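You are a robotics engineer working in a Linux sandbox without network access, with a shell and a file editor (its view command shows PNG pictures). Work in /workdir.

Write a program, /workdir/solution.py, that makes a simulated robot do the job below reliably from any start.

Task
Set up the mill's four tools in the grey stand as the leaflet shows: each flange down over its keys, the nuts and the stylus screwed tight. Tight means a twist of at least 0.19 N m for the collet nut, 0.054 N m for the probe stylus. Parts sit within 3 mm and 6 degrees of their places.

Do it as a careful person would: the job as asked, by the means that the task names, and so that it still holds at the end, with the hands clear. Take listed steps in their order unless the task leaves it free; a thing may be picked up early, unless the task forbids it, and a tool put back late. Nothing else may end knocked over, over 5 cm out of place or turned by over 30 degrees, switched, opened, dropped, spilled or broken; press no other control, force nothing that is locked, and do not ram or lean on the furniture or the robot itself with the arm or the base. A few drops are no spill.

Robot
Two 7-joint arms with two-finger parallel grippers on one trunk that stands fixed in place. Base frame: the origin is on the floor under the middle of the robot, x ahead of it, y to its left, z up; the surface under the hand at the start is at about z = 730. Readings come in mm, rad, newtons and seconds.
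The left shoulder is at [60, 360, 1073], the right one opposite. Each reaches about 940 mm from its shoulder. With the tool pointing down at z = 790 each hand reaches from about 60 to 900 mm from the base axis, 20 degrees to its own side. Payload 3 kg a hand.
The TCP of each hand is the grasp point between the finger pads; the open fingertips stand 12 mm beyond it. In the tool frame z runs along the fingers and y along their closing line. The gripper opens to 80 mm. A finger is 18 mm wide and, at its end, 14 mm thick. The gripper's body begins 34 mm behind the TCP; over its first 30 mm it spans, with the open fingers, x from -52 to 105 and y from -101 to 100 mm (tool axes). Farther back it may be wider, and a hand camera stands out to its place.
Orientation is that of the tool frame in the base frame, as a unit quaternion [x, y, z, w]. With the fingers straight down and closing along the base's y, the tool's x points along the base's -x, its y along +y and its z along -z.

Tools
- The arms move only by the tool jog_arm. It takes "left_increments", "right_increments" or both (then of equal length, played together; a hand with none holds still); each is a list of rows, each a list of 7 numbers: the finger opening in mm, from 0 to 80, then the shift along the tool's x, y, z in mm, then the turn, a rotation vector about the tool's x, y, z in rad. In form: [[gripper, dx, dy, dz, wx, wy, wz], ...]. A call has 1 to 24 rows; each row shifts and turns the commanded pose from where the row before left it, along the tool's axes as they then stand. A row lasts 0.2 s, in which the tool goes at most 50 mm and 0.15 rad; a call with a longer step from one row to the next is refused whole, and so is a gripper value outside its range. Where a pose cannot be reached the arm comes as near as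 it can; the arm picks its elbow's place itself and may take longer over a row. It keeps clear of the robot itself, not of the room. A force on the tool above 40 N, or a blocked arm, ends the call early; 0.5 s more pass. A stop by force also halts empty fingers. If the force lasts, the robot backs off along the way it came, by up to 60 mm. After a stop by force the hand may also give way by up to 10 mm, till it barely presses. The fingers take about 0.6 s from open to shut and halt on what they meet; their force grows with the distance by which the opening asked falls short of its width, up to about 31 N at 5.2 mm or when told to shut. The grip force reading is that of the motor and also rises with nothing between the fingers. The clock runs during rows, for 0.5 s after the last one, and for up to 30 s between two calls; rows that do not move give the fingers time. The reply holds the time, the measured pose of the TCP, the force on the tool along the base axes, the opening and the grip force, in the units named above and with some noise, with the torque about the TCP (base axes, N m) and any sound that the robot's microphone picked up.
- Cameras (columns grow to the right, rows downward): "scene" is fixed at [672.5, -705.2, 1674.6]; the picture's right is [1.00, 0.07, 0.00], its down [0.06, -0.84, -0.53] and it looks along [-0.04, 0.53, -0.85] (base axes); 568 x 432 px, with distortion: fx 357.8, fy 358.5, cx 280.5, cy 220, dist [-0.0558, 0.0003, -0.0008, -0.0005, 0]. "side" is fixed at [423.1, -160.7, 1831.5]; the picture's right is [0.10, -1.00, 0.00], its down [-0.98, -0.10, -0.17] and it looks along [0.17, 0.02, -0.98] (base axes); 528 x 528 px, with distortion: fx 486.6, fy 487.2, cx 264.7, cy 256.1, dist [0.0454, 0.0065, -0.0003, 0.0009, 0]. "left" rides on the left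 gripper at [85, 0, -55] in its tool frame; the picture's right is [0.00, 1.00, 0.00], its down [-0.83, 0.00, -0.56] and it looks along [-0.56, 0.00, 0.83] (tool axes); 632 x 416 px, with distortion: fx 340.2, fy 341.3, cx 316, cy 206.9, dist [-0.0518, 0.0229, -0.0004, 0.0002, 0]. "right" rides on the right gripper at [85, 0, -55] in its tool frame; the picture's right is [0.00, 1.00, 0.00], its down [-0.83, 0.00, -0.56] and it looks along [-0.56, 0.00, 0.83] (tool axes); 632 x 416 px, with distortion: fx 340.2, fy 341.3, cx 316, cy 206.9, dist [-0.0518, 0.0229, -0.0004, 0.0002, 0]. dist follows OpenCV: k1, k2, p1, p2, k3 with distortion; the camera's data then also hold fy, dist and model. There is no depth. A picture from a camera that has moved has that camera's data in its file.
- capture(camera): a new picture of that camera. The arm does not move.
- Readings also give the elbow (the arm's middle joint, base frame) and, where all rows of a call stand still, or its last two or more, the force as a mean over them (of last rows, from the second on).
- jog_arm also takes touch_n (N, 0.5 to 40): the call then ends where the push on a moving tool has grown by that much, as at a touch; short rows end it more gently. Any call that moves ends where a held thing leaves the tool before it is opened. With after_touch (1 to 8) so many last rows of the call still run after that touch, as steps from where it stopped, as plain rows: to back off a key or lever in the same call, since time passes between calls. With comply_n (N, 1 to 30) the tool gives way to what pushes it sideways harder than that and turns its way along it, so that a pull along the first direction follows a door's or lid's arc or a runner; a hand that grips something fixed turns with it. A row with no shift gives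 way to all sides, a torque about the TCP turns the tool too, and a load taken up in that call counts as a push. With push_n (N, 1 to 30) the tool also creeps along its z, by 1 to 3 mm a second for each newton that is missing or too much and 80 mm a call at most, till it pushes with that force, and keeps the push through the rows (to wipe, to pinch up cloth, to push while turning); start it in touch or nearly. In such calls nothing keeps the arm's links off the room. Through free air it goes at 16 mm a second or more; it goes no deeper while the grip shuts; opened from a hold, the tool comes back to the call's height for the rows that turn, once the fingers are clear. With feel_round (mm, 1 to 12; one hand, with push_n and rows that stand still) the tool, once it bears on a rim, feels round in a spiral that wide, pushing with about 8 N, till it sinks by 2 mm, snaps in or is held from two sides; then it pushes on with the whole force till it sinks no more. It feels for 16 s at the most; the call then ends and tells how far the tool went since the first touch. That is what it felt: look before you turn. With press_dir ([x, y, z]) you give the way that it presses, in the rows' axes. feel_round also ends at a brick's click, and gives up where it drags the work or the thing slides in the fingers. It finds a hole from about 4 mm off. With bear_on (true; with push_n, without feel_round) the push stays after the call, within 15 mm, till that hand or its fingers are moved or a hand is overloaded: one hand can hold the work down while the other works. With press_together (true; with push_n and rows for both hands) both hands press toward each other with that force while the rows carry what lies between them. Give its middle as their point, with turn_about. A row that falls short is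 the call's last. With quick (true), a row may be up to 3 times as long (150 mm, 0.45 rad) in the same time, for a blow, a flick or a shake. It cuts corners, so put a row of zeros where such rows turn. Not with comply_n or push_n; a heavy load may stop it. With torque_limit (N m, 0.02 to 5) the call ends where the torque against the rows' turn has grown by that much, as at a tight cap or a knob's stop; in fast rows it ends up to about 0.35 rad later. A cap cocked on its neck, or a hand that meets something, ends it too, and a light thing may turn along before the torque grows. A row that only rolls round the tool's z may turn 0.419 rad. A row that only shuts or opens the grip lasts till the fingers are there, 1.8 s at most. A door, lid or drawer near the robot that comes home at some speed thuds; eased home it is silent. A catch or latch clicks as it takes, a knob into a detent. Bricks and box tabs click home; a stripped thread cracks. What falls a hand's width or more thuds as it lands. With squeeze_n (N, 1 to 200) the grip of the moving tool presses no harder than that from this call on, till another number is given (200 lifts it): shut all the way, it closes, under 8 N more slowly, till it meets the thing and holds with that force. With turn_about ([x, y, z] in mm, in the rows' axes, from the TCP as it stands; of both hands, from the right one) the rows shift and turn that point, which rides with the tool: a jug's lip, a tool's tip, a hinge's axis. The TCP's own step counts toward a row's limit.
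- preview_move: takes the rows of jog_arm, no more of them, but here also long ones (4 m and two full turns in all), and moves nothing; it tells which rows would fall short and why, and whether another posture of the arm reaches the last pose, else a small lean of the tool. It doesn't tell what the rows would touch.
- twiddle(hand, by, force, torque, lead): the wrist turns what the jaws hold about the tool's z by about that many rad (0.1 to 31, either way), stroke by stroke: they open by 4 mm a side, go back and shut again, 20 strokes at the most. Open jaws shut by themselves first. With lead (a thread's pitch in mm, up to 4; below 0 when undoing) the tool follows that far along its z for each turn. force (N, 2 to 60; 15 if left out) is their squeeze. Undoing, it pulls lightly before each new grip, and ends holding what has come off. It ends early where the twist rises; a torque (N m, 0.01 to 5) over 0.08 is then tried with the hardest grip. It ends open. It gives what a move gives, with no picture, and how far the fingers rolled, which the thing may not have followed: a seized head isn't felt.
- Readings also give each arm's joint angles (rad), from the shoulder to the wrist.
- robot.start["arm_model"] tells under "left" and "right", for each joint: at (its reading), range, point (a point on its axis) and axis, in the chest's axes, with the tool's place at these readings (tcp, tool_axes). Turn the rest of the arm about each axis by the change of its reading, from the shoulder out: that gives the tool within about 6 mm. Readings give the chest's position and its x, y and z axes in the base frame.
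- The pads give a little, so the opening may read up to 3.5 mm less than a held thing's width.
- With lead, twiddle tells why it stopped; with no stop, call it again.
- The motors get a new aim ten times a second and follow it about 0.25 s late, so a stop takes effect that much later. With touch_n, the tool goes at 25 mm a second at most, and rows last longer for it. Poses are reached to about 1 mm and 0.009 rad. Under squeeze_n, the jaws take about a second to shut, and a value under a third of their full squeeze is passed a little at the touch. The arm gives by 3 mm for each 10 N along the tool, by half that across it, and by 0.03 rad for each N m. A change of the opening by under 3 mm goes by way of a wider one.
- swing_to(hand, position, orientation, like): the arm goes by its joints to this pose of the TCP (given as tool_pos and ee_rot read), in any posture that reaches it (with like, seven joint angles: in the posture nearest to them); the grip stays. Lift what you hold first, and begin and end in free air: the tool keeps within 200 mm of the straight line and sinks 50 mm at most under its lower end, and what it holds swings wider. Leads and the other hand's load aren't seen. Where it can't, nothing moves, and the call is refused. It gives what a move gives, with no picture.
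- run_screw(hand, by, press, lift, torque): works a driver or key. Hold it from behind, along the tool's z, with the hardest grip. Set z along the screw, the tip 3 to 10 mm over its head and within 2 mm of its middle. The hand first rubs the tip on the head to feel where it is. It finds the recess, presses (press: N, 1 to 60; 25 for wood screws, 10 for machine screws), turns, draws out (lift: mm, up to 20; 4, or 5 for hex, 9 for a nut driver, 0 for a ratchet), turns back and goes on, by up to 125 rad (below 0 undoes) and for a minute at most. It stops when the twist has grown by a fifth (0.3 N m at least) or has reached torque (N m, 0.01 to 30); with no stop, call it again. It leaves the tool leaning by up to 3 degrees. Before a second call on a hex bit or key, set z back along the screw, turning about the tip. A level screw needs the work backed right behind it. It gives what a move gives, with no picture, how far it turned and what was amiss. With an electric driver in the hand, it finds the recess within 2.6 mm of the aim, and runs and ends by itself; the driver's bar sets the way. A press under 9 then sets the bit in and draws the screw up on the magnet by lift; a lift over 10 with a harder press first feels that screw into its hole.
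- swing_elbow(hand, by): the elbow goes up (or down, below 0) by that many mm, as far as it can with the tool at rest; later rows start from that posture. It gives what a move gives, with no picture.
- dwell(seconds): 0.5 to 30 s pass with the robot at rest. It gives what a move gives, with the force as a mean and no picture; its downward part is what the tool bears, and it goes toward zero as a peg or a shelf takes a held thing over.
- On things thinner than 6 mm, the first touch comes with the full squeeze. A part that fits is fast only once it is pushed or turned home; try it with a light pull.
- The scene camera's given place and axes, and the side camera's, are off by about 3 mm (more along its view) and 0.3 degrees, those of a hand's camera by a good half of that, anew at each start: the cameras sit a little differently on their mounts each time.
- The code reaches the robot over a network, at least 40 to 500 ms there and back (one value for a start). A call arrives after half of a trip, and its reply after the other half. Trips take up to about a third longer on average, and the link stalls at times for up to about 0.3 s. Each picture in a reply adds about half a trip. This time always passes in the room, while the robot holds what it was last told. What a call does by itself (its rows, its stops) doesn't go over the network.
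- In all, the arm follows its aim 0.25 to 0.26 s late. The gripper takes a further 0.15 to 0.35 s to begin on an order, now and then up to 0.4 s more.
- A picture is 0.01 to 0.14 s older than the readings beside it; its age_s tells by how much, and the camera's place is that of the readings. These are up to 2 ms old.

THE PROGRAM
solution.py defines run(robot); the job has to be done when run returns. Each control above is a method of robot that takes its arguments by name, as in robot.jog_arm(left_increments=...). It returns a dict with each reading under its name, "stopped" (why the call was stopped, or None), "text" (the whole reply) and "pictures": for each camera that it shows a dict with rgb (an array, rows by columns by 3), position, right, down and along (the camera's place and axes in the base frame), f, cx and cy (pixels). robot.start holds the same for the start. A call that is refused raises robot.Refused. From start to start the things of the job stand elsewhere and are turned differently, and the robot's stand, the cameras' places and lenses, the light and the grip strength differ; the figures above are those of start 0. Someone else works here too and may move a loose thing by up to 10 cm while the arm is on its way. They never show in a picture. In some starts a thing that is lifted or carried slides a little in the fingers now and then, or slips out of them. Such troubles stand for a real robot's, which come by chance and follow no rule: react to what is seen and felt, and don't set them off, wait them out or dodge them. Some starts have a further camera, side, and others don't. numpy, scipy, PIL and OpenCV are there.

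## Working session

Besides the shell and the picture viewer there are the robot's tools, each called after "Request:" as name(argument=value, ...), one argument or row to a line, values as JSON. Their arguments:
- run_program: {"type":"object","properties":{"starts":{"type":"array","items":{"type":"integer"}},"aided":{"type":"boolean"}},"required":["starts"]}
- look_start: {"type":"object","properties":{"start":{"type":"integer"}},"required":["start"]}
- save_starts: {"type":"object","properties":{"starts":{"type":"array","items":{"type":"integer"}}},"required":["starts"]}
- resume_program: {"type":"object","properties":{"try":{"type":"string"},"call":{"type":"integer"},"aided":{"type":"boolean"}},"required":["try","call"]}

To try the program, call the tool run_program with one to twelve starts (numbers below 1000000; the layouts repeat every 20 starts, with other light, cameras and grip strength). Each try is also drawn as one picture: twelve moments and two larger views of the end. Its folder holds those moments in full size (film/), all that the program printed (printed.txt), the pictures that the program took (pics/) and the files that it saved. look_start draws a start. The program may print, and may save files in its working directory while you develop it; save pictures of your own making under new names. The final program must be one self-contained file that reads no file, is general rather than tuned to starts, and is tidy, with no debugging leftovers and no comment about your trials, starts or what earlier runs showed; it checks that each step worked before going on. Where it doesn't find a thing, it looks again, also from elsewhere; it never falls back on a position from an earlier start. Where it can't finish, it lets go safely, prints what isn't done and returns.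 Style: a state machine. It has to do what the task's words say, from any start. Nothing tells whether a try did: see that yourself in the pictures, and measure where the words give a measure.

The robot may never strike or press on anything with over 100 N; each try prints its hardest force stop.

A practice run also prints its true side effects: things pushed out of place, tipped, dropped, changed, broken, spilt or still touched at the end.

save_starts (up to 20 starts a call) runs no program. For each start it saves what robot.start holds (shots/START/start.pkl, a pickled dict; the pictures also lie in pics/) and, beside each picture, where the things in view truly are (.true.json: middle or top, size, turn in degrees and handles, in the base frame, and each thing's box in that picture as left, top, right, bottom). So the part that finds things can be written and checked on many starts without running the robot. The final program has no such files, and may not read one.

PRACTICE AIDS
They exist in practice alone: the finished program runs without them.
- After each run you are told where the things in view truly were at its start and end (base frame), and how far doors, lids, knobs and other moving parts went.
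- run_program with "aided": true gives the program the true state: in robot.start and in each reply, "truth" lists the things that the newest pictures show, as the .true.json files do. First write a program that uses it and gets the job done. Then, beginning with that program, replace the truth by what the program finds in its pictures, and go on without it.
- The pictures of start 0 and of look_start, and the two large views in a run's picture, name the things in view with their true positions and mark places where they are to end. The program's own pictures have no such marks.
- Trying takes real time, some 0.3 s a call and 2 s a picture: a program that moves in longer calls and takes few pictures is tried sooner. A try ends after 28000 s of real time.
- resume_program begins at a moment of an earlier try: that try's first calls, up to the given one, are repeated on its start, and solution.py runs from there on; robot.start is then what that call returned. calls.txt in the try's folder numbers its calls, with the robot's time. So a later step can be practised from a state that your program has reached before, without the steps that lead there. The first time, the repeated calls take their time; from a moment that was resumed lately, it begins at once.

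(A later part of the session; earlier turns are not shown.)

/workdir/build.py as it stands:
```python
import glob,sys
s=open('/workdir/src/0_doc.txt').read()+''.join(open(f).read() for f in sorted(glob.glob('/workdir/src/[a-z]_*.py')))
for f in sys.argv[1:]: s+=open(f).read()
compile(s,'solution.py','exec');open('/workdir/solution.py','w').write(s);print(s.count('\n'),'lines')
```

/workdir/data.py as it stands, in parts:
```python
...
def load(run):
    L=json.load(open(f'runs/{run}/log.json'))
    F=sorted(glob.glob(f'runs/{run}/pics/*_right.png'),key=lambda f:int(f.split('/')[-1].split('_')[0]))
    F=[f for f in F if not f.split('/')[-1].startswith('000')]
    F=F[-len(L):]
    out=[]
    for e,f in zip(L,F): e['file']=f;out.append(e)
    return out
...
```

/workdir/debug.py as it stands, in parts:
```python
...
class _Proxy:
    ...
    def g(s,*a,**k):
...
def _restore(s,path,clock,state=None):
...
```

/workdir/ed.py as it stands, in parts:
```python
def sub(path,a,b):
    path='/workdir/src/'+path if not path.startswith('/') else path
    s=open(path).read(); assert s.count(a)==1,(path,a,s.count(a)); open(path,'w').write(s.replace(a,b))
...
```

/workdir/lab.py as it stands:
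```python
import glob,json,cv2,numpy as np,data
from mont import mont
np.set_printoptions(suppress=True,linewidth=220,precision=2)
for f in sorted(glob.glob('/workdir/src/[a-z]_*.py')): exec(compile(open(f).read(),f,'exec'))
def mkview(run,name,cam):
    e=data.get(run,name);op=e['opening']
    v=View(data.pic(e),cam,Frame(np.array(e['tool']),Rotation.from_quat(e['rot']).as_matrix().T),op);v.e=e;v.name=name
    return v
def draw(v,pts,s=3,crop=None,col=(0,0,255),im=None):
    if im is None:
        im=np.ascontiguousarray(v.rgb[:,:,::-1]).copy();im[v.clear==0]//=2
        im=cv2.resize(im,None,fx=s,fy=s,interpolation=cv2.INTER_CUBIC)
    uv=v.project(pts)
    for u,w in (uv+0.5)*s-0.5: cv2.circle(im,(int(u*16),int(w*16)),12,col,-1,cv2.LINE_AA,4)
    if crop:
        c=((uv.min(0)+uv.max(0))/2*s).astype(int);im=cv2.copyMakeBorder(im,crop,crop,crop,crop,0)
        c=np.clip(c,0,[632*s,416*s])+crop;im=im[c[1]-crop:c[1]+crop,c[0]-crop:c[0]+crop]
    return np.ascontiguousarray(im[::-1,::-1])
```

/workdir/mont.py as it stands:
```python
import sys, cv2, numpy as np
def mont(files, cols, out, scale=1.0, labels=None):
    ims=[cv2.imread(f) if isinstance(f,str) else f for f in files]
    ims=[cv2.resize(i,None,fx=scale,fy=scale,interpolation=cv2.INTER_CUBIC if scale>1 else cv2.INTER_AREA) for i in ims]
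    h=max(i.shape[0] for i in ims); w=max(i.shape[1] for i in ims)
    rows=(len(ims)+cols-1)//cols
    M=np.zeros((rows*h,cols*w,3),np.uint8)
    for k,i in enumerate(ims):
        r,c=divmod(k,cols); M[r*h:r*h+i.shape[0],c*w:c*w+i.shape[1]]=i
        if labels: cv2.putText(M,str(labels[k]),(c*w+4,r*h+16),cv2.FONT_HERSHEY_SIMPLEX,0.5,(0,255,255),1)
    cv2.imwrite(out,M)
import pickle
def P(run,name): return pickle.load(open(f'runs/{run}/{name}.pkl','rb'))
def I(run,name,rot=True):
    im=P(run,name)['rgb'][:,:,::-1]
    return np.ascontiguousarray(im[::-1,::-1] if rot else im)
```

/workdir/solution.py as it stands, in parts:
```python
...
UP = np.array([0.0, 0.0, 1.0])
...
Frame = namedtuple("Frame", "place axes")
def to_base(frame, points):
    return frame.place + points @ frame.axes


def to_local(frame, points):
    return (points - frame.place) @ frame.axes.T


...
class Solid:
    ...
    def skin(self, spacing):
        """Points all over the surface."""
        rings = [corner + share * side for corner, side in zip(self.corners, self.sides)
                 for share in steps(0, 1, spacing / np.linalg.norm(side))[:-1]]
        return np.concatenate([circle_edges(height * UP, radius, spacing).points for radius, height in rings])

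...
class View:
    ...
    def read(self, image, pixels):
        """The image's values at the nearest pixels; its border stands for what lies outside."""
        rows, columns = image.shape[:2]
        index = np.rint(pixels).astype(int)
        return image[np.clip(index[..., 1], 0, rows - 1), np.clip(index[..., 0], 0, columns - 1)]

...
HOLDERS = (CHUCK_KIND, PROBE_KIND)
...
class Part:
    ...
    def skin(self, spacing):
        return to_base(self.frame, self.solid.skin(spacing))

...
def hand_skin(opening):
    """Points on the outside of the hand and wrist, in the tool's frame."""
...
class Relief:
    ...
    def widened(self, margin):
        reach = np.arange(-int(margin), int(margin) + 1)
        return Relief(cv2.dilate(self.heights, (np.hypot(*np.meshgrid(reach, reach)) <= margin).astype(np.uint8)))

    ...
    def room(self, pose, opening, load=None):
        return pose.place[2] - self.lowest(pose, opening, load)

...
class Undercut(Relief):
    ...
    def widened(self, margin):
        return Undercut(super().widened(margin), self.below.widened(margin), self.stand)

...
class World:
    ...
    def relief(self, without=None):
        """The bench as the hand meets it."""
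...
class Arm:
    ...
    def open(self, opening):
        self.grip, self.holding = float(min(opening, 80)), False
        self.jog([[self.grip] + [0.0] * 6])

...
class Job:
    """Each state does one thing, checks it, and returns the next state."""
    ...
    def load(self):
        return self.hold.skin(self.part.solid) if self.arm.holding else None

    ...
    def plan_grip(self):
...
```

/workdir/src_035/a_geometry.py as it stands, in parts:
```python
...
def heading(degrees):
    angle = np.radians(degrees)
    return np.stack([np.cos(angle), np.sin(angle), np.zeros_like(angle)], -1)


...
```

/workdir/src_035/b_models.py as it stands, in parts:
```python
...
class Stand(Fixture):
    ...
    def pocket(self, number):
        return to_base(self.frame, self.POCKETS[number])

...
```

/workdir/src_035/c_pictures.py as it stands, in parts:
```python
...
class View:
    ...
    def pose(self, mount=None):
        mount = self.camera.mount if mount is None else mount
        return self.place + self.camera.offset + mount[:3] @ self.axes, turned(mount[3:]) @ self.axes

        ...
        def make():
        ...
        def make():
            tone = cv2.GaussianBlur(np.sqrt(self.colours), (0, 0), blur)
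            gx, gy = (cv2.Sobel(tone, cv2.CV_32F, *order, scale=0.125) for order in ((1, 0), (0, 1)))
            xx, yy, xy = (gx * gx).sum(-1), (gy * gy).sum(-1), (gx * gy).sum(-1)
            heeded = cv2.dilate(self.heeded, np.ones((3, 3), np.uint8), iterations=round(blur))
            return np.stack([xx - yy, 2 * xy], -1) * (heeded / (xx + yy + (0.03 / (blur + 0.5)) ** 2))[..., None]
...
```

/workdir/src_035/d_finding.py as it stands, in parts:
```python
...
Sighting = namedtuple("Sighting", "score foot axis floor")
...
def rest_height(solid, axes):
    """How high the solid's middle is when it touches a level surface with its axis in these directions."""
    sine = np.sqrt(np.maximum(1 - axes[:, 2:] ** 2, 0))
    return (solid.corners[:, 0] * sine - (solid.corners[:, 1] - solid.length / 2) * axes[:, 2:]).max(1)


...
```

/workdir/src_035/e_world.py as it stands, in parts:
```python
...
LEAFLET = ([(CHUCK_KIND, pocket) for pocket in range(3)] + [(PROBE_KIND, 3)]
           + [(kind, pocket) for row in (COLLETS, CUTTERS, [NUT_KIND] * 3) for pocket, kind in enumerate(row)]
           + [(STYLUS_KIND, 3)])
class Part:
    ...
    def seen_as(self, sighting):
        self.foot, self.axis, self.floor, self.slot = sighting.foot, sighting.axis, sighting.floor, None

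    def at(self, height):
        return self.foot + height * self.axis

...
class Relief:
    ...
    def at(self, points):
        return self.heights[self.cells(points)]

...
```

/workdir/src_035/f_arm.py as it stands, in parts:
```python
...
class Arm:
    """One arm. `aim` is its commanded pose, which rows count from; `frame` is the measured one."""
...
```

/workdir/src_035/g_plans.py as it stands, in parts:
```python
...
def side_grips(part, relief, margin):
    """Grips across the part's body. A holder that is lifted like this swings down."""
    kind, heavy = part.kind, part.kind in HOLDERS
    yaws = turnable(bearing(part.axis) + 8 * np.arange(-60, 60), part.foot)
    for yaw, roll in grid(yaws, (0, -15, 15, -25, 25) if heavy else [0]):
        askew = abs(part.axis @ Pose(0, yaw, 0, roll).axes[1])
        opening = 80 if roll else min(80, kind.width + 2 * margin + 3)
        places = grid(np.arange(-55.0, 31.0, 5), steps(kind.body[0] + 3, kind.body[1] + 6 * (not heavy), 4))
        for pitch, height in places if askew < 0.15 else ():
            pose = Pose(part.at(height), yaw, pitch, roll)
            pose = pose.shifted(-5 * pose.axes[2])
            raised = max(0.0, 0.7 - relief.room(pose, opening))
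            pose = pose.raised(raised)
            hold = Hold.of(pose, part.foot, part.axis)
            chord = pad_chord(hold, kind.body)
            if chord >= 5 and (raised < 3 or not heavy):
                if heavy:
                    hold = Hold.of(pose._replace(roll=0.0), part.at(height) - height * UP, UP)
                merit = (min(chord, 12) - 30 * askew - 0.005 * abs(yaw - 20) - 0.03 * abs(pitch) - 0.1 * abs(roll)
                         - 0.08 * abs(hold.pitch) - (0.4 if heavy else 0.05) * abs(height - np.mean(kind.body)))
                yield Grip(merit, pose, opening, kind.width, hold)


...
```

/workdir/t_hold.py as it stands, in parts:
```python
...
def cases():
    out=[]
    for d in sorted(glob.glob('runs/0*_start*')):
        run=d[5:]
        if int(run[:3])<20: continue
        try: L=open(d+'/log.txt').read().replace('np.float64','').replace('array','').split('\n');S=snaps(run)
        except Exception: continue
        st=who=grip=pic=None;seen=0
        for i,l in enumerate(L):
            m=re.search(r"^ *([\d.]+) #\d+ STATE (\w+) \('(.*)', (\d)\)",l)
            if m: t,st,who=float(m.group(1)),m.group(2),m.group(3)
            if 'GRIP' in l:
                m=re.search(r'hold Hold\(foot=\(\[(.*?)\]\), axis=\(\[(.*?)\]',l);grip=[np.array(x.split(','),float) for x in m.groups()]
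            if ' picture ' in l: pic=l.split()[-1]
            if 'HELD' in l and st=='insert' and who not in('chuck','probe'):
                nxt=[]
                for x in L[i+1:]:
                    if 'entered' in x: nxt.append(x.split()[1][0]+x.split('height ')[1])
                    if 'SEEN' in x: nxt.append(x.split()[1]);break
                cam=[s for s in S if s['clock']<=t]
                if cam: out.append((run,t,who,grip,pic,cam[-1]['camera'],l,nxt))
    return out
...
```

View /workdir/v/s110b.png

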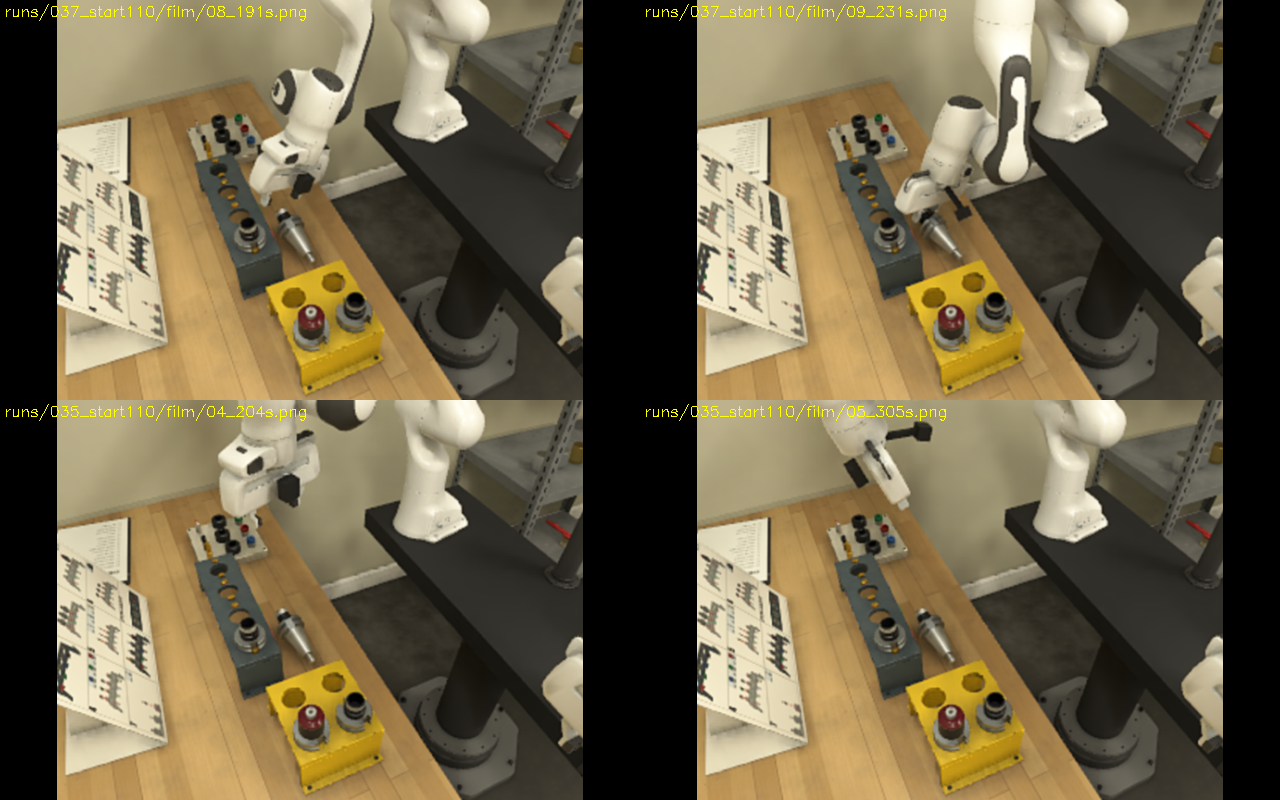

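```bash
cd /workdir && python build.py debug.py && cp solution.py /tmp/dbg.py && cp solution_035.py solution.py && cat > t_110.py <<'E'
import sys,pickle,numpy as np,time
src=open(sys.argv[1] if len(sys.argv)>1 else '/tmp/dbg.py').read()
G={'__name__':'x'};exec(compile(src,'dbg','exec'),G);globals().update({k:v for k,v in G.items() if k!='__name__'})
st,C=pickle.load(open('runs/037_start110/calls.pkl','rb'))
class R:
    Refused=KeyError;start=st
    def preview_move(s,**k): return {'text':''}
J=Job(_Proxy(R()))
_restore(J,'/workdir/runs/037_start110',184.1,'grasp')
W=J.world
r=C[18][2];F=Frame(np.array(r['right_tool_pos']),Rotation.from_quat(r['right_ee_rot']).as_matrix().T)
for name,fr in (('stop',F),('stop-3',Frame(F.place-3*UP,F.axes))):
    P=to_base(fr,hand_skin(80));L=to_local(W.stand.frame,P)
    d=np.linalg.norm(np.maximum(0,np.c_[abs(L[:,0])-172,abs(L[:,1])-48,L[:,2]]),axis=1)
    k=d.argmin();print(name,'stand',d[k].round(1),P[k],hand_skin(80)[k])
    for p in W.parts:
        if p.foot is not None and p.kind in HOLDERS:
            from scipy.spatial import cKDTree
            dd,_=cKDTree(p.skin(1)).query(P);print('  ',p.kind.name,p.foot,dd.min().round(1),hand_skin(80)[dd.argmin()])
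for i in range(8):
    t=time.time();g,l,_=J.plan_grip();rel=W.relief()
    print(i,g.pose,'merit %.1f'%g.merit,[round(rel.widened(m).room(g.pose,g.opening),1) for m in (1.5,4,7)],bool(l),'%.1fs'%(time.time()-t))
    J.tried.append((J.part.foot,g.pose))
E
python t_110.py 2>&1 | sed 's/np.float64//g; s/array//g' | cut -c1-220
```

```text
2228 lines
stop stand 0.6 [ 621.4 -142.3  823.3] [  9. -54.  12.]
   chuck [549.9 -23.1 738.4] 17.4 [ 4.5 40.  12. ]
   chuck [669.9 -66.2 735.6] 36.3 [ -18.5 -102.   -34. ]
   chuck [559.  173.5 734.8] 242.0 [-52. -18. -43.]
   probe [640.9 173.7 734.8] 248.8 [ -21.  -102.   -43.8]
stop-3 stand 0.6 [ 621.4 -142.3  820.3] [  9. -54.  12.]
   chuck [549.9 -23.1 738.4] 16.6 [ 4.5 40.  12. ]
   chuck [669.9 -66.2 735.6] 36.2 [ -18.5 -102.   -34. ]
   chuck [559.  173.5 734.8] 242.0 [-52. -18. -43.]
   probe [640.9 173.7 734.8] 248.3 [ -21.6 -102.   -46.2]
0 Pose(place=([ 567.6, -153.7,  776. ]), yaw=(110.63866931045152), pitch=(-5.0), roll=(-25.0)) merit 6.0 [(11.9), (-36.4), (-38.2)] True 1.6s
1 Pose(place=([ 567.6, -153.8,  776. ]), yaw=(-65.36133068954848), pitch=(5.0), roll=(25.0)) merit 4.3 [(11.9), (-36.2), (-38.0)] True 1.3s
2 Pose(place=([ 567.2, -152.1,  775.6]), yaw=(110.63866931045152), pitch=(-25.0), roll=(-25.0)) merit 3.8 [(5.1), (-38.6), (-39.6)] True 1.3s
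3 Pose(place=([ 567.4, -153.4,  776. ]), yaw=(-65.36133068954848), pitch=(10.0), roll=(25.0)) merit 3.7 [(11.2), (-35.3), (-37.2)] True 1.3s
4 Pose(place=([ 567.1, -151.7,  775.5]), yaw=(110.63866931045152), pitch=(-30.0), roll=(-25.0)) merit 3.3 [(2.6), (-39.0), (-40.0)] True 1.3s
5 Pose(place=([ 567.3, -153. ,  775.9]), yaw=(-65.36133068954848), pitch=(15.0), roll=(25.0)) merit 3.2 [(10.7), (-35.6), (-37.7)] True 1.3s
6 Pose(place=([ 566.4, -146.8,  774.3]), yaw=(110.63866931045152), pitch=(-10.0), roll=(-25.0)) merit 2.8 [(9.6), (-37.4), (-38.8)] True 1.3s
7 Pose(place=([ 567.1, -151.3,  776.2]), yaw=(110.63866931045152), pitch=(-35.0), roll=(-25.0)) merit 2.7 [(0.7), (-38.3), (-39.3)] True 1.3s
```

```bash
cd /workdir && cat t_cov.py; sed -n 95,175p runs/035_start105/calls.txt | awk '{printf "%s:%s:%s ", $1,$2,$4}'; echo; ls runs/035_start105/pics/*_right.png | sed 's/.*\///; s/_right.png//' | tr '\n' ' '
```

```text
from t_p import *
def cov(idx,tl,b,y):
    out=[]
    for x in range(600,665,8):
        M,J=make();W=J.world
        for k,(p,(kind,pk)) in enumerate(zip(W.parts,LEAFLET)):
            if k<idx: p.pocket=pk;p.seen_as(Sighting(1,W.stand.pocket(pk)+kind.seat*UP,UP,kind.hidden-1));p.placed=True
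        p=J.part=W.parts[idx];p.pocket=LEAFLET[idx][1]
        ax=heading(b)*math.sin(math.radians(tl))+UP*math.cos(math.radians(tl))
        c=np.r_[x,y,730.]+rest_height(p.solid,ax[None])[0]*UP
        p.seen_as(Sighting(1,c-ax*p.solid.length/2,ax,-1))
        r=J.drawing_grip()
        out.append('%d:'%x+('y%.0f p%.0f b%.1f op%.0f'%(r[0].pose.yaw,r[0].pose.pitch,r[0].merit,r[0].opening) if r else '-'))
    return ' '.join(out)
if __name__=='__main__':
    C=[(11,0,0),(11,180,0),(11,90,0),(11,90,90),(5,0,0),(5,82,0),(5,82,90),(5,82,45),(7,90,90),(7,90,10),(8,90,-20),(9,90,-17),(9,90,180),(13,90,90),(13,90,13),(13,90,170),(13,0,0),(13,90,50)]
    for c in C[int(sys.argv[1])::2]:
        for y in(-190,):
            t=time.time();print(LEAFLET[c[0]][0].name,c[1:],y,cov(*c,y),'%.0fs'%(time.time()-t),flush=True)
95:178.5:jog_arm 96:179.6:jog_arm 97:180.7:jog_arm 98:180.8:capture 99:183.5:jog_arm 100:183.6:capture 101:186.8:jog_arm 102:186.9:capture 103:189.6:jog_arm 104:189.7:capture 105:191.2:preview_move 106:192.6:jog_arm 107:193.8:jog_arm 108:194.6:jog_arm 109:197.4:jog_arm 110:199.4:jog_arm 111:201.1:jog_arm 112:202.2:jog_arm 113:203.7:jog_arm 114:205.9:jog_arm 115:206.7:jog_arm 116:209.5:swing_to 117:212.8:jog_arm 118:212.9:capture 119:215.6:jog_arm 120:215.7:capture 121:217.0:preview_move 122:218.9:jog_arm 123:220.1:jog_arm 124:220.8:jog_arm 125:223.6:jog_arm 126:225.9:jog_arm 127:231.3:jog_arm 128:236.9:jog_arm 129:240.1:jog_arm 130:242.6:jog_arm 131:243.5:jog_arm 132:244.5:jog_arm 133:245.6:jog_arm 134:246.4:jog_arm 135:247.2:jog_arm 136:252.6:jog_arm 137:253.6:jog_arm 138:253.7:capture 139:255.4:jog_arm 140:257.8:jog_arm 141:259.4:jog_arm 142:262.2:jog_arm 143:263.4:jog_arm 144:265.3:jog_arm 145:265.4:capture 146:268.1:jog_arm 147:268.2:capture 148:271.6:jog_arm 149:271.7:capture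 150:273.8:jog_arm 151:273.9:capture 152:276.3:jog_arm 153:276.4:capture 154:279.1:jog_arm 155:279.2:capture 156:279.8:preview_move 157:281.5:jog_arm 158:282.7:jog_arm 159:283.5:jog_arm 160:285.1:jog_arm 161:286.9:jog_arm 162:288.4:jog_arm 163:294.0:jog_arm 164:295.9:jog_arm 165:298.8:jog_arm 166:299.8:jog_arm 167:300.7:jog_arm 168:301.9:jog_arm 169:302.7:jog_arm 170:303.4:jog_arm 171:306.0:jog_arm 172:307.6:jog_arm 173:308.4:jog_arm 174:309.6:jog_arm 175:309.7:capture 
000 003 006 008 014 016 019 021 024 026 029 031 057 059 062 064 088 091 093 096 121 123 125 128 144 146 167 174 177 179 181 183 185 207 209 212 214 230 232 234 236 239 241 243 246 248 268 270 272 274 295 297 299 301 322 324 326 329 350 352 354 356 377 379 381 384 458 460 463 465 554 556 558 560 698 700 702 704 720 722 724 726 728 730 732 734 736 758 760 825 827 
```

View /workdir/runs/035_start105/film.png

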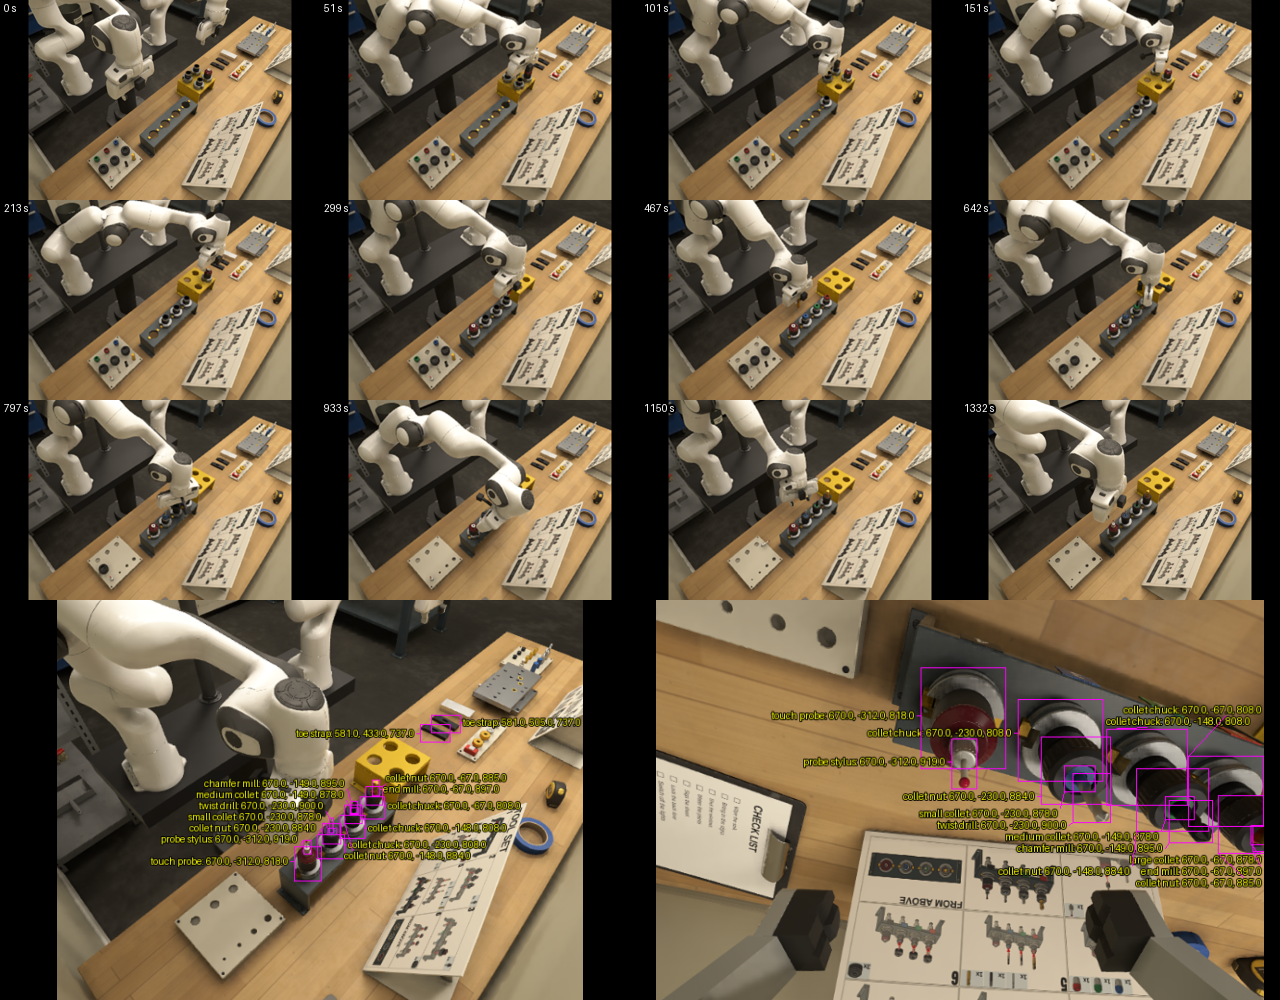

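```bash
cd /workdir && cat t_p.py | head -30; python - <<'E'
import pickle,glob
n=0
for f in sorted(glob.glob('runs/0[23]*/calls.pkl'))[-90:]:
    try: st,C=pickle.load(open(f,'rb'))
    except Exception as e: continue
    for c in C:
        if isinstance(c[2],dict) and 'stops so far' in c[2].get('text',''):
            print(f,[l for l in c[2]['text'].split('\n') if 'stop' in l]);n+=1;break
    if n>4: break
E
cat > solution.py <<'E'
def run(robot):
    print(robot.start["text"])
E
```

```text
from mock import *
import re
def tidy(s): return re.sub(r'(\.\d)\d{3,}',r'\1',str(s).replace('np.float64','').replace('np.int64','').replace('array',''))
def case(idx,c,tl,b,verbose=False):
    M,J=make(verbose);W=J.world
    for k,(p,(kind,pk)) in enumerate(zip(W.parts,LEAFLET)):
        if k<idx: p.pocket=pk;p.seen_as(Sighting(1,W.stand.pocket(pk)+kind.seat*UP,UP,kind.hidden-1));p.placed=True
    p=J.part=W.parts[idx];p.pocket=LEAFLET[idx][1];J.steps=[]
    ax=heading(b)*math.sin(math.radians(tl))+UP*math.cos(math.radians(tl))
    c=np.r_[c,0.];c=(W.surface(c) if not W.stand.covers(c) else np.r_[c[:2],730])+rest_height(p.solid,ax[None])[0]*UP
    p.seen_as(Sighting(1,c-ax*p.solid.length/2,ax,-1));out=[];t=time.time()
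    for n in range(4):
        try: g,l,s=J.plan_grip()
        except Trouble as e: out.append('NONE');break
        out.append('%s y%.0f p%.0f r%.0f op%.0f'%('G' if g.width else 'rough',g.pose.yaw,g.pose.pitch,g.pose.roll,g.opening)+(' -> land y%.0f p%.0f %s s%.0f'%(l.yaw,g.hold.pitch,'turn' if l.turns else '',l.short) if l else ' -> lay %s y%.0f p%.0f'%(s.place.round(),s.yaw,s.pitch)))
        if l: break
        ax=g.hold.axis@s.axes;c=to_base(s,g.hold.foot)+ax*p.solid.length/2;ax=unit(ax*[1,1,0]);c[2]=730+rest_height(p.solid,ax[None])[0];p.seen_as(Sighting(1,c-ax*p.solid.length/2,ax,-1))
    return '%.0fs '%(time.time()-t)+' | '.join(out)
if __name__=='__main__':
    C=[(0,(549,-83),75,90),(1,(549,-200),75,-90),(3,(549,-83),75,180),(2,(560,-230),75,0),(2,(565,-230),0,0),(3,(580,-230),75,60),(4,(617,-66),0,0),(4,(588,-75),82,30),(5,(467,-406),82,100),(7,(603,-68),90,0),(7,(603,-68),90,180),(7,(542,-282),90,90),(8,(519,-221),90,-90),(9,(555,-269),90,80),(9,(510,-269),90,90),(9,(530,-269),90,10),(10,(449,-459),180,0),(12,(529,-245),180,0),(11,(549,-147),0,0),(12,(815,-225),180,0),(13,(540,-323),90,90),(13,(511,-339),90,-175),(12,(520,-200),90,0)]
    for c in C[int(sys.argv[1])::2]: print(LEAFLET[c[0]][0].name,c[1:],case(*c),flush=True)
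runs/021_start16/calls.pkl ['stops so far: 1, the hardest at 40 N', 'stopped in row 8 (right hand): the force on the tool passed its limit at 40 N (the readings are from after the stop); the commanded pose is now the measured one']
runs/022_start48/calls.pkl ['stops so far: 1, the hardest at 40 N', 'stopped in row 17 (right hand): the force on the tool passed its limit at 40 N (the readings are from after the stop); the commanded pose is now the measured one']
runs/023_start48/calls.pkl ['stops so far: 1, the hardest at 40 N']
runs/024_start52/calls.pkl ['stops so far: 1, the hardest at 40 N', 'stopped in row 12 (right hand): the force on the tool passed its limit at 40 N (the readings are from after the stop); the commanded pose is now the measured one']
runs/024_start55/calls.pkl ['stops so far: 1, the hardest at 40 N', 'stopped in row 11 (right hand): the force on the tool passed its limit at 40 N (the readings are from after the stop); the commanded pose is now the measured one']
```

Request:
resume_program(
  try="035_start105",
  call=111,
)

```text
start 105: the program ran to its end; ended at 201 s after 0 calls; force stops 1, the hardest at 40 N; side effects: none; picture: runs/038_start105/film.png
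truly, at the start (base frame, mm): collet chuck middle [559.0, 173.0, 808.0], turned -65.0 degrees; large collet middle [547.0, -512.0, 763.0], turned -90.0 degrees; end mill middle [667.0, -446.0, 771.0], turned -90.0 degrees; collet chuck middle [559.0, 91.0, 808.0], turned -125.0 degrees; medium collet middle [547.0, -570.0, 763.0], turned -90.0 degrees; chamfer mill middle [667.0, -490.0, 769.0], turned -90.0 degrees; collet chuck middle [641.0, 91.0, 808.0], turned -30.0 degrees; small collet middle [547.0, -454.0, 763.0], turned -90.0 degrees; twist drill middle [667.0, -534.0, 774.0], turned -90.0 degrees; touch probe middle [641.0, 173.0, 818.0], turned -75.0 degrees; collet nut middle [611.0, -448.0, 766.0], turned -90.0 degrees; collet nut middle [613.0, -515.0, 766.0], turned -87.0 degrees; collet nut middle [607.0, -576.0, 766.0], turned -90.0 degrees; probe stylus middle [667.0, -578.0, 771.0], turned -90.0 degrees
truly, at the end (base frame, mm): collet chuck middle [670.0, -231.0, 808.0], turned -90.0 degrees; large collet middle [547.0, -512.0, 763.0], turned -90.0 degrees; end mill middle [667.0, -446.0, 771.0], turned -90.0 degrees; collet chuck middle [670.0, -148.0, 808.0], turned -90.0 degrees; medium collet middle [547.0, -570.0, 763.0], turned -90.0 degrees; chamfer mill middle [667.0, -490.0, 769.0], turned -90.0 degrees; collet chuck middle [670.0, -67.0, 808.0], turned -90.0 degrees; small collet middle [547.0, -454.0, 763.0], turned -90.0 degrees; twist drill middle [667.0, -534.0, 774.0], turned -90.0 degrees; touch probe middle [641.0, 173.0, 818.0], turned -74.0 degrees; collet nut middle [611.0, -448.0, 766.0], turned -90.0 degrees; collet nut middle [613.0, -515.0, 766.0], turned -87.0 degrees; collet nut middle [607.0, -576.0, 766.0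], turned -90.0 degrees; probe stylus middle [667.0, -578.0, 771.0], turned -90.0 degrees; setting block middle [730.0, 418.0, 748.0], turned 0.0 degrees; toe strap middle [581.0, 433.0, 737.0], turned 3.0 degrees
clock: 201.1
left_tool_pos: [449.8, 479.8, 1100.9]
left_ee_rot: [0.0, 1.0, 0.0, 0.0]
left_force: [0.2, 0.5, -0.1]
left_ft_torque: [0.01, -0.06, 0.01]
left_opening: 79.8
left_finger_force: 0.1
left_joint angles: [-0.054, -0.463, -0.22, 2.452, -0.106, 1.145, -0.206]
left_elbow: [-9.2, 376.4, 1388.8]
right_tool_pos: [643.2, 172.8, 894.4]
right_ee_rot: [-0.3, 0.954, 0.004, 0.004]
right_force: [0.4, -0.3, -0.3]
right_ft_torque: [-0.03, -0.01, -0.01]
right_opening: 46.9
right_finger_force: 0.1
right_joint angles: [0.599, 1.038, 0.271, 0.929, -0.246, 1.189, 0.22]
right_elbow: [307.1, -168.8, 1164.7]
right joints allow a turn about the tool's z of: [1.92, -4.014]
chest position: [-0.2, -0.1, 1073.0]
chest axes: [[1.0, 0.0, 0.0], [0.0, 1.0, 0.0], [0.0, 0.0, 1.0]]
stops so far: 1, the hardest at 40 N
stopped in row 6 (right hand): the force on the tool passed its limit at 40 N (the readings are from after the stop); the commanded pose is now the measured one
```

```bash
cd /workdir && cp solution_035.py solution.py
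```

```text
(no output)
```

```bash
cd /workdir && sed -n 1,60p mock.py | cut -c1-200; cat ed.py
```

```text
"""kinematic mock: shakes out logic errors, no pictures"""
import sys,time
from lab import *
def world(W):
    W.stand.frame=Frame(np.array([670,-189.8,824.]),frame_along(UP,heading(-90)));W.rack.frame=Frame(np.array([600,132,824.]),frame_along(UP,heading(90)));W.tray.frame=Frame(np.array([604,-512,754.]),
    xy=[(559,91),(559,173),(641,91),(641,173),(547,-512),(547,-570),(547,-454),(667,-446),(667,-490),(667,-534),(602,-449),(607,-512),(612,-576),(667,-578)]
    for p,q,s in zip(W.parts,xy,[55,115,150,105]+[None]*10):
        p.foot=np.r_[q,W.home(p.kind).frame.place[2]-p.kind.sink];p.floor=p.kind.sink-1;p.slot=s
class Mock:
    class Refused(Exception): pass
    def __init__(s,verbose=False):
        s.f=Frame(np.array([500,-247,1039.]),Pose(0,0,0).axes);s.op=80;s.clock=0;s.job=None;s.n=0;s.turn=0;s.v=verbose;s.start=s.reply()
    def reply(s,stop=None):
        r=dict(stopped=stop,text=stop or '',clock=s.clock)
        for h in('left','right'): r.update({h+'_tool_pos':s.f.place.copy(),h+'_ee_rot':Rotation.from_matrix(s.f.axes.T).as_quat(),h+'_opening':s.op,h+'_force':[0,0,0],h+'_ft_torque':[0,0,0.5*(s.turn>1
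        return r
    def jog_arm(s,right_increments,**k):
        J=s.job;s.n+=1;s.clock+=0.7;assert 1<=len(right_increments)<=24
        for r in right_increments:
            r=np.array(r,float);assert np.linalg.norm(r[1:4])<=50 and (np.linalg.norm(r[4:])<=0.15 or (not r[1:6].any() and abs(r[6])<=0.419)),r
            s.op=r[0] or (J.part.kind.width if sys._getframe(2).f_code.co_name=='take' and sys._getframe(3).f_code.co_name=='screw' else (J.grip.width or J.part.kind.width) if s.op>(J.grip.width or J.
            a=np.array(k.get('turn_about',[0,0,0]));A=turned(r[4:]).T@s.f.axes
            s.f=Frame(to_base(s.f,r[1:4]+a)-a@A,A);s.clock+=max(0.2,np.linalg.norm(r[1:4])/25*('touch_n' in k))
            if 'torque_limit' in k:
                s.turn+=math.degrees(np.linalg.norm(r[4:]))
                if s.turn>1500: return s.reply('torque grew')
            if 'touch_n' in k and J.hold and s.state=='insert':
                d=824+J.part.kind.touch-to_base(s.f,J.hold.foot)[2]
                if d>0: s.f=Frame(s.f.place+d*UP,s.f.axes);s.turn=0;return s.reply('as much as was asked')
        if s.v: print('     ',len(right_increments),s.f.place,k.keys())
        return s.reply()
    def swing_to(s,**k): s.f=Frame(np.array(k["position"]),Pose(0,0,0).axes);return s.reply()
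    def dwell(s,seconds): s.clock+=seconds;return s.reply()
    def preview_move(s,right_increments): assert len(right_increments)<=24;return s.reply()
def make(verbose=False):
    M=Mock(verbose);J=Job(M);M.job=J;world(J.world);J.arm.look=lambda c:None;J.check_hold=lambda *a:None
    def close_look(p,v,*a):
        return Sighting(1,p.foot,p.axis,p.floor)
    J.world.close_look=close_look;globals()['slot_bearing']=lambda f,v:55;import lab;lab.slot_bearing=lambda f,v:55
    return M,J
def go(M,J,show=True):
    st=J.choose
    while st:
        M.state=st.__name__;t=time.time();st=st()
        if show and M.state in('grasp','screw','set_down'): print('%5.0f %3d'%(M.clock,M.n),M.state,J.part.kind.name,J.grip.pose,J.grip.opening,J.landing,'%.1fs'%(time.time()-t),J.plan_strokes(J.part.
if __name__=='__main__':
    M,J=make();t=time.time();go(M,J);print(M.clock,M.n,time.time()-t)
def sub(path,a,b):
    path='/workdir/src/'+path if not path.startswith('/') else path
    s=open(path).read(); assert s.count(a)==1,(path,a,s.count(a)); open(path,'w').write(s.replace(a,b))
def cut(path,start,end,new):
    path='/workdir/src/'+path
    s=open(path).read(); assert s.count(start)==1,(path,start,s.count(start)); i=s.index(start); j=s.index(end,i+len(start)) if end else len(s)
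    open(path,'w').write(s[:i]+new+s[j:])
```

```bash
cd /workdir && head -5 lab.py | cut -c1-200; cat > t_roll.py <<'E'
"""lying holders in front of the stand: which grip is planned, and with how much side clearance"""
from t_p import *
rng=np.random.default_rng(5);rows=[]
part=int(sys.argv[2])
for n in range(110):
    idx=int(rng.choice([0,1,2,3]));x=rng.uniform(500,590);y=rng.uniform(-330,-20);b=rng.choice([90,-90])+rng.normal(0,45)
    if n%2!=part: continue
    M,J=make();W=J.world
    for k,(p,(kind,pk)) in enumerate(zip(W.parts,LEAFLET)):
        if k<idx: p.pocket=pk;p.seen_as(Sighting(1,W.stand.pocket(pk)+kind.seat*UP,UP,kind.hidden-1));p.placed=True
    p=J.part=W.parts[idx];p.pocket=LEAFLET[idx][1];p.foot=None;rel0=W.relief()
    tl=76 if idx<3 else 76
    ax=heading(b)*math.sin(math.radians(tl))+UP*math.cos(math.radians(tl))
    c=np.r_[x,y,730.]+rest_height(p.solid,ax[None])[0]*UP
    p.seen_as(Sighting(1,c-ax*p.solid.length/2,ax,-1));S=p.skin(3)
    if (rel0.at(S)>S[:,2]+1).any(): continue
    t=time.time()
    try: g,l,s=J.plan_grip()
    except Trouble: print(n,'NONE',idx,round(x),round(y),round(b),flush=True);continue
    rel=W.relief();m=max([0]+[m for m in (1.5,3,4,5,7) if rel.widened(m).room(g.pose,g.opening)>0])
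    print(n,'direct' if l else 'interim',idx,round(x),round(y),round(b),'roll',round(g.pose.roll),'op',round(g.opening),'margin',m,'%.1fs'%(time.time()-t),flush=True)
E
(timeout 250 python t_roll.py x 0 > /tmp/a0.txt & timeout 250 python t_roll.py x 1 > /tmp/a1.txt; wait); cat /tmp/a0.txt /tmp/a1.txt | sort -n > /tmp/A.txt; wc -l /tmp/A.txt; awk '{print $2,"roll",($8<0?-$8:$8),"margin",$12}' /tmp/A.txt | sort | uniq -c
```

```text
import glob,json,cv2,numpy as np,data
from mont import mont
np.set_printoptions(suppress=True,linewidth=220,precision=2)
for f in sorted(glob.glob('/workdir/src/[a-z]_*.py')): exec(compile(open(f).read(),f,'exec'))
def mkview(run,name,cam):
83 /tmp/A.txt
     13 direct roll 0 margin 7
     37 direct roll 15 margin 7
      1 direct roll 25 margin 1.5
      3 direct roll 25 margin 4
     20 direct roll 25 margin 7
      9 interim roll 14 margin 7
```

```bash
cd /workdir && python - <<'E'
from ed import sub
sub('g_plans.py',"opening = 80 if roll else min(80, kind.width + 2 * margin + 3)","opening = min(80, kind.width + 2 * margin + 3 + 0.9 * abs(roll))")
E
(timeout 250 python t_roll.py x 0 > /tmp/b0.txt & timeout 250 python t_roll.py x 1 > /tmp/b1.txt; wait); cat /tmp/b0.txt /tmp/b1.txt | sort -n > /tmp/B.txt; wc -l /tmp/B.txt; awk '{print $2,"roll",($8<0?-$8:$8),"margin",$12}' /tmp/B.txt | sort | uniq -c; paste /tmp/A.txt /tmp/B.txt | awk '$2!=$15 || $12!=$25 || $8!=$21' | cut -c1-150; python build.py debug.py && cp solution.py /tmp/dbg2.py && cp solution_035.py solution.py; python t_110.py /tmp/dbg2.py 2>&1 | sed 's/np.float64//g; s/array//g' | cut -c1-220 | tail -8
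```

```text
83 /tmp/B.txt
     13 direct roll 0 margin 7
      1 direct roll 15 margin 1.5
     39 direct roll 15 margin 7
      1 direct roll 25 margin 1.5
      2 direct roll 25 margin 4
      1 direct roll 25 margin 5
     20 direct roll 25 margin 7
      6 interim roll 14 margin 7
6 direct 1 578 -260 -102 roll -25 op 80 margin 4 1.3s	6 direct 1 578 -260 -102 roll -15 op 62 margin 7 0.7s
29 direct 1 543 -189 -71 roll 25 op 80 margin 7 1.2s	29 direct 1 543 -189 -71 roll -15 op 62 margin 7 3.0s
39 direct 0 548 -182 49 roll -25 op 80 margin 1.5 2.2s	39 direct 0 548 -182 49 roll -25 op 65 margin 4 2.3s
54 interim 2 570 -230 90 roll 14 op 46 margin 7 3.1s	54 direct 2 570 -230 90 roll -25 op 65 margin 5 3.3s
62 interim 0 584 -118 95 roll 14 op 46 margin 7 2.5s	62 direct 0 584 -118 95 roll -25 op 60 margin 1.5 2.5s
99 interim 0 552 -37 -57 roll -14 op 46 margin 7 4.2s	99 direct 0 552 -37 -57 roll -15 op 51 margin 1.5 2.1s
101 direct 1 564 -75 88 roll -25 op 80 margin 4 2.5s	101 direct 1 564 -75 88 roll -25 op 71 margin 7 0.7s
2228 lines
0 Pose(place=([ 568.4, -153.6,  776.8]), yaw=(102.63866931045152), pitch=(0.0), roll=(-15.0)) merit 9.9 [(2.0), (0.7), (-14.3)] True 1.4s
1 Pose(place=([ 568.3, -152.8,  777.9]), yaw=(102.63866931045152), pitch=(-10.0), roll=(-15.0)) merit 8.8 [(1.3), (0.7), (-12.0)] True 1.0s
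2 Pose(place=([ 568.7, -155.6,  780. ]), yaw=(102.63866931045152), pitch=(-15.0), roll=(-15.0)) merit 7.1 [(1.3), (0.7), (0.0)] True 0.9s
3 Pose(place=([ 567.9, -154.7,  776. ]), yaw=(102.63866931045152), pitch=(10.0), roll=(-25.0)) merit 6.7 [(9.1), (7.0), (-40.3)] True 1.0s
4 Pose(place=([ 568. , -155.1,  775.9]), yaw=(102.63866931045152), pitch=(15.0), roll=(-25.0)) merit 6.1 [(5.9), (4.9), (-40.9)] True 1.0s
5 Pose(place=([ 568.4, -153.6,  776.8]), yaw=(102.63866931045152), pitch=(0.0), roll=(-15.0)) merit 9.9 [(2.0), (0.7), (-14.3)] True 1.0s
6 Pose(place=([ 568.3, -152.8,  777.9]), yaw=(102.63866931045152), pitch=(-10.0), roll=(-15.0)) merit 8.8 [(1.3), (0.7), (-12.0)] True 1.0s
7 Pose(place=([ 567.8, -154.2,  776.1]), yaw=(-65.36133068954848), pitch=(0.0), roll=(25.0)) merit 4.8 [(14.6), (11.5), (4.4)] True 0.9s
```

```bash
cd /workdir && python - <<'E'
from ed import sub
sub('g_plans.py',"(0, -15, 15, -25, 25) if heavy else [0]","(0, -15, 15, -25, 25) if heavy and margin > 3 else [0]")
s=open('t_roll.py').read()
s=s.replace("x=rng.uniform(500,590)","x=rng.uniform(555,600)").replace("rng.normal(0,45)","rng.normal(0,30)").replace("range(110)","range(120)").replace("if n%2!=part: continue","")
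open('t_roll2.py','w').write(s)
E
mkdir -p /tmp/old && cp -r *.py /tmp/old/ && sed -i "s#/workdir/src/#/workdir/src_035/#" /tmp/old/lab.py
(timeout 420 python t_roll2.py x 0 > /tmp/D.txt & timeout 420 python /tmp/old/t_roll2.py x 0 > /tmp/C.txt; wait); wc -l /tmp/C.txt /tmp/D.txt; for f in C D; do echo $f; awk '{print $2,"roll",($8<0?-$8:$8),"margin",$12}' /tmp/$f.txt | sort | uniq -c; done;  paste /tmp/C.txt /tmp/D.txt | grep -E 'NONE|margin 1.5|margin 3' | cut -c1-150
```

```text
  65 /tmp/C.txt
  65 /tmp/D.txt
 130 total
C
      1 direct roll 0 margin 1.5
      1 direct roll 0 margin 7
     19 direct roll 15 margin 7
      7 direct roll 25 margin 1.5
      1 direct roll 25 margin 4
      1 direct roll 25 margin 5
      9 direct roll 25 margin 7
     26 interim roll 14 margin 7
D
      1 direct roll 0 margin 1.5
      1 direct roll 0 margin 7
      2 direct roll 15 margin 4
      2 direct roll 15 margin 5
     21 direct roll 15 margin 7
      3 direct roll 25 margin 4
      1 direct roll 25 margin 5
      8 direct roll 25 margin 7
     26 interim roll 14 margin 7
17 direct 1 564 -209 -83 roll 25 op 80 margin 1.5 2.2s	17 direct 1 564 -209 -83 roll -15 op 56 margin 4 1.5s
25 direct 0 592 -287 -101 roll 0 op 38 margin 1.5 1.6s	25 direct 0 592 -287 -101 roll 0 op 38 margin 1.5 1.3s
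64 direct 1 579 -273 99 roll -25 op 80 margin 1.5 2.7s	64 direct 1 579 -273 99 roll 15 op 56 margin 5 1.7s
75 direct 2 564 -214 -85 roll 25 op 80 margin 1.5 2.0s	75 direct 2 564 -214 -85 roll -15 op 56 margin 5 1.2s
82 direct 1 559 -80 -76 roll -25 op 80 margin 1.5 1.6s	82 direct 1 559 -80 -76 roll -25 op 65 margin 4 1.7s
90 direct 3 558 -233 74 roll -25 op 80 margin 1.5 2.2s	90 direct 3 558 -233 74 roll -25 op 77 margin 4 3.0s
101 direct 1 587 -75 89 roll -25 op 80 margin 1.5 3.4s	101 interim 1 587 -75 89 roll 14 op 46 margin 7 2.1s
104 direct 0 562 -169 83 roll -25 op 80 margin 1.5 2.9s	104 direct 0 562 -169 83 roll -25 op 65 margin 5 1.1s
```

```bash
cd /workdir && for f in runs/02[4-9]*/log.txt runs/03*/log.txt; do grep -B1 -E "GRIP.*roll=np.float64\(-?(15|25)" $f | grep -v '^--' | paste - - | sed 's/np.float64//g; s/array//g; s/\(\.[0-9]\)[0-9]\{3,\}/\1/g; s/ \+/ /g' | cut -c1-170 | sed "s#^#$f #"; done | head -30; cat > /tmp/resume.py <<'EOT'

def _MAIN(J):
    _restore(J,'/workdir/runs/036_start110',118.8,'locate');J.steps=[];J.arm=Arm(J.robot,'right')
    J.attempts=16
    J.park=J.search;J.run()
EOT
python build.py debug.py /tmp/resume.py
```

```text
runs/024_start50/log.txt  172.4 #78 STATE grasp ('chuck', 1) att 6	 GRIP Pose(place=([ 546.8, -232.8, 776.4]), yaw=(93.8), pitch=(0.0), roll=(-15.0)) op 80 merit 10.0 hold Hold(foot=([ -0. , -0. 
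runs/024_start50/log.txt  292.2 #123 STATE grasp ('chuck', 1) att 12.5	 GRIP Pose(place=([ 472.7, -231.5, 776.4]), yaw=(5.7), pitch=(0.0), roll=(-15.0)) op 80 merit 10.3 hold Hold(foot=([ 0. , -0
runs/037_start110/log.txt  184.1 #14 STATE grasp ('chuck', 1) att 20	 GRIP Pose(place=([ 567.6, -153.7, 776. ]), yaw=(110.6), pitch=(-5.0), roll=(-25.0)) op 80 merit 6.0 hold Hold(foot=([-11.8, -0
runs/037_start110/log.txt  212.8 #28 STATE grasp ('chuck', 1) att 22	 GRIP Pose(place=([ 567.6, -153.8, 776.1]), yaw=(-65.3), pitch=(5.0), roll=(25.0)) op 80 merit 4.3 hold Hold(foot=([ 11.8, 0. ,
2233 lines
```

Request:
resume_program(
  try="035_start110",
  call=64,
  aided=true,
)

```text
start 110: the program ran to its end; ended at 286 s after 61 calls; force stops 0; side effects: none; picture: runs/039_start110/film.png
truly, at the start (base frame, mm): collet chuck middle [559.0, 173.0, 808.0], turned -65.0 degrees; large collet middle [547.0, -512.0, 763.0], turned -90.0 degrees; end mill middle [667.0, -446.0, 771.0], turned -90.0 degrees; collet chuck middle [559.0, 91.0, 808.0], turned -125.0 degrees; medium collet middle [547.0, -570.0, 763.0], turned -90.0 degrees; chamfer mill middle [667.0, -490.0, 769.0], turned -90.0 degrees; collet chuck middle [641.0, 91.0, 808.0], turned -30.0 degrees; small collet middle [547.0, -454.0, 763.0], turned -90.0 degrees; twist drill middle [667.0, -534.0, 774.0], turned -90.0 degrees; touch probe middle [641.0, 173.0, 818.0], turned -75.0 degrees; collet nut middle [601.0, -452.0, 766.0], turned -89.0 degrees; collet nut middle [612.0, -516.0, 766.0], turned -85.0 degrees; collet nut middle [603.0, -586.0, 766.0], turned -89.0 degrees; probe stylus middle [667.0, -578.0, 771.0], turned -90.0 degrees; toe strap middle [581.0,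 433.0, 737.0], turned 3.0 degrees; setting block middle [730.0, 418.0, 748.0], turned 0.0 degrees
truly, at the end (base frame, mm): collet chuck middle [559.0, 173.0, 808.0], turned -65.0 degrees; large collet middle [547.0, -512.0, 763.0], turned -90.0 degrees; end mill middle [667.0, -446.0, 771.0], turned -90.0 degrees; collet chuck middle [670.0, -148.0, 808.0], turned 90.0 degrees; medium collet middle [547.0, -570.0, 763.0], turned -90.0 degrees; chamfer mill middle [667.0, -490.0, 769.0], turned -90.0 degrees; collet chuck middle [670.0, -67.0, 808.0], turned -90.0 degrees; small collet middle [547.0, -454.0, 763.0], turned -90.0 degrees; twist drill middle [667.0, -534.0, 774.0], turned -90.0 degrees; touch probe middle [641.0, 173.0, 818.0], turned -75.0 degrees; collet nut middle [601.0, -452.0, 766.0], turned -89.0 degrees; collet nut middle [612.0, -516.0, 766.0], turned -85.0 degrees; collet nut middle [603.0, -586.0, 766.0], turned -89.0 degrees; probe stylus middle [667.0, -578.0, 771.0], turned -90.0 degrees; leaflet middle [964.0, -183.0, 863.0], turned -94.0 degrees; toe strap middle [581.0, 505.0, 737.0], turned -2.0 degrees
clock 285.8 calls 61 pictures 12
```

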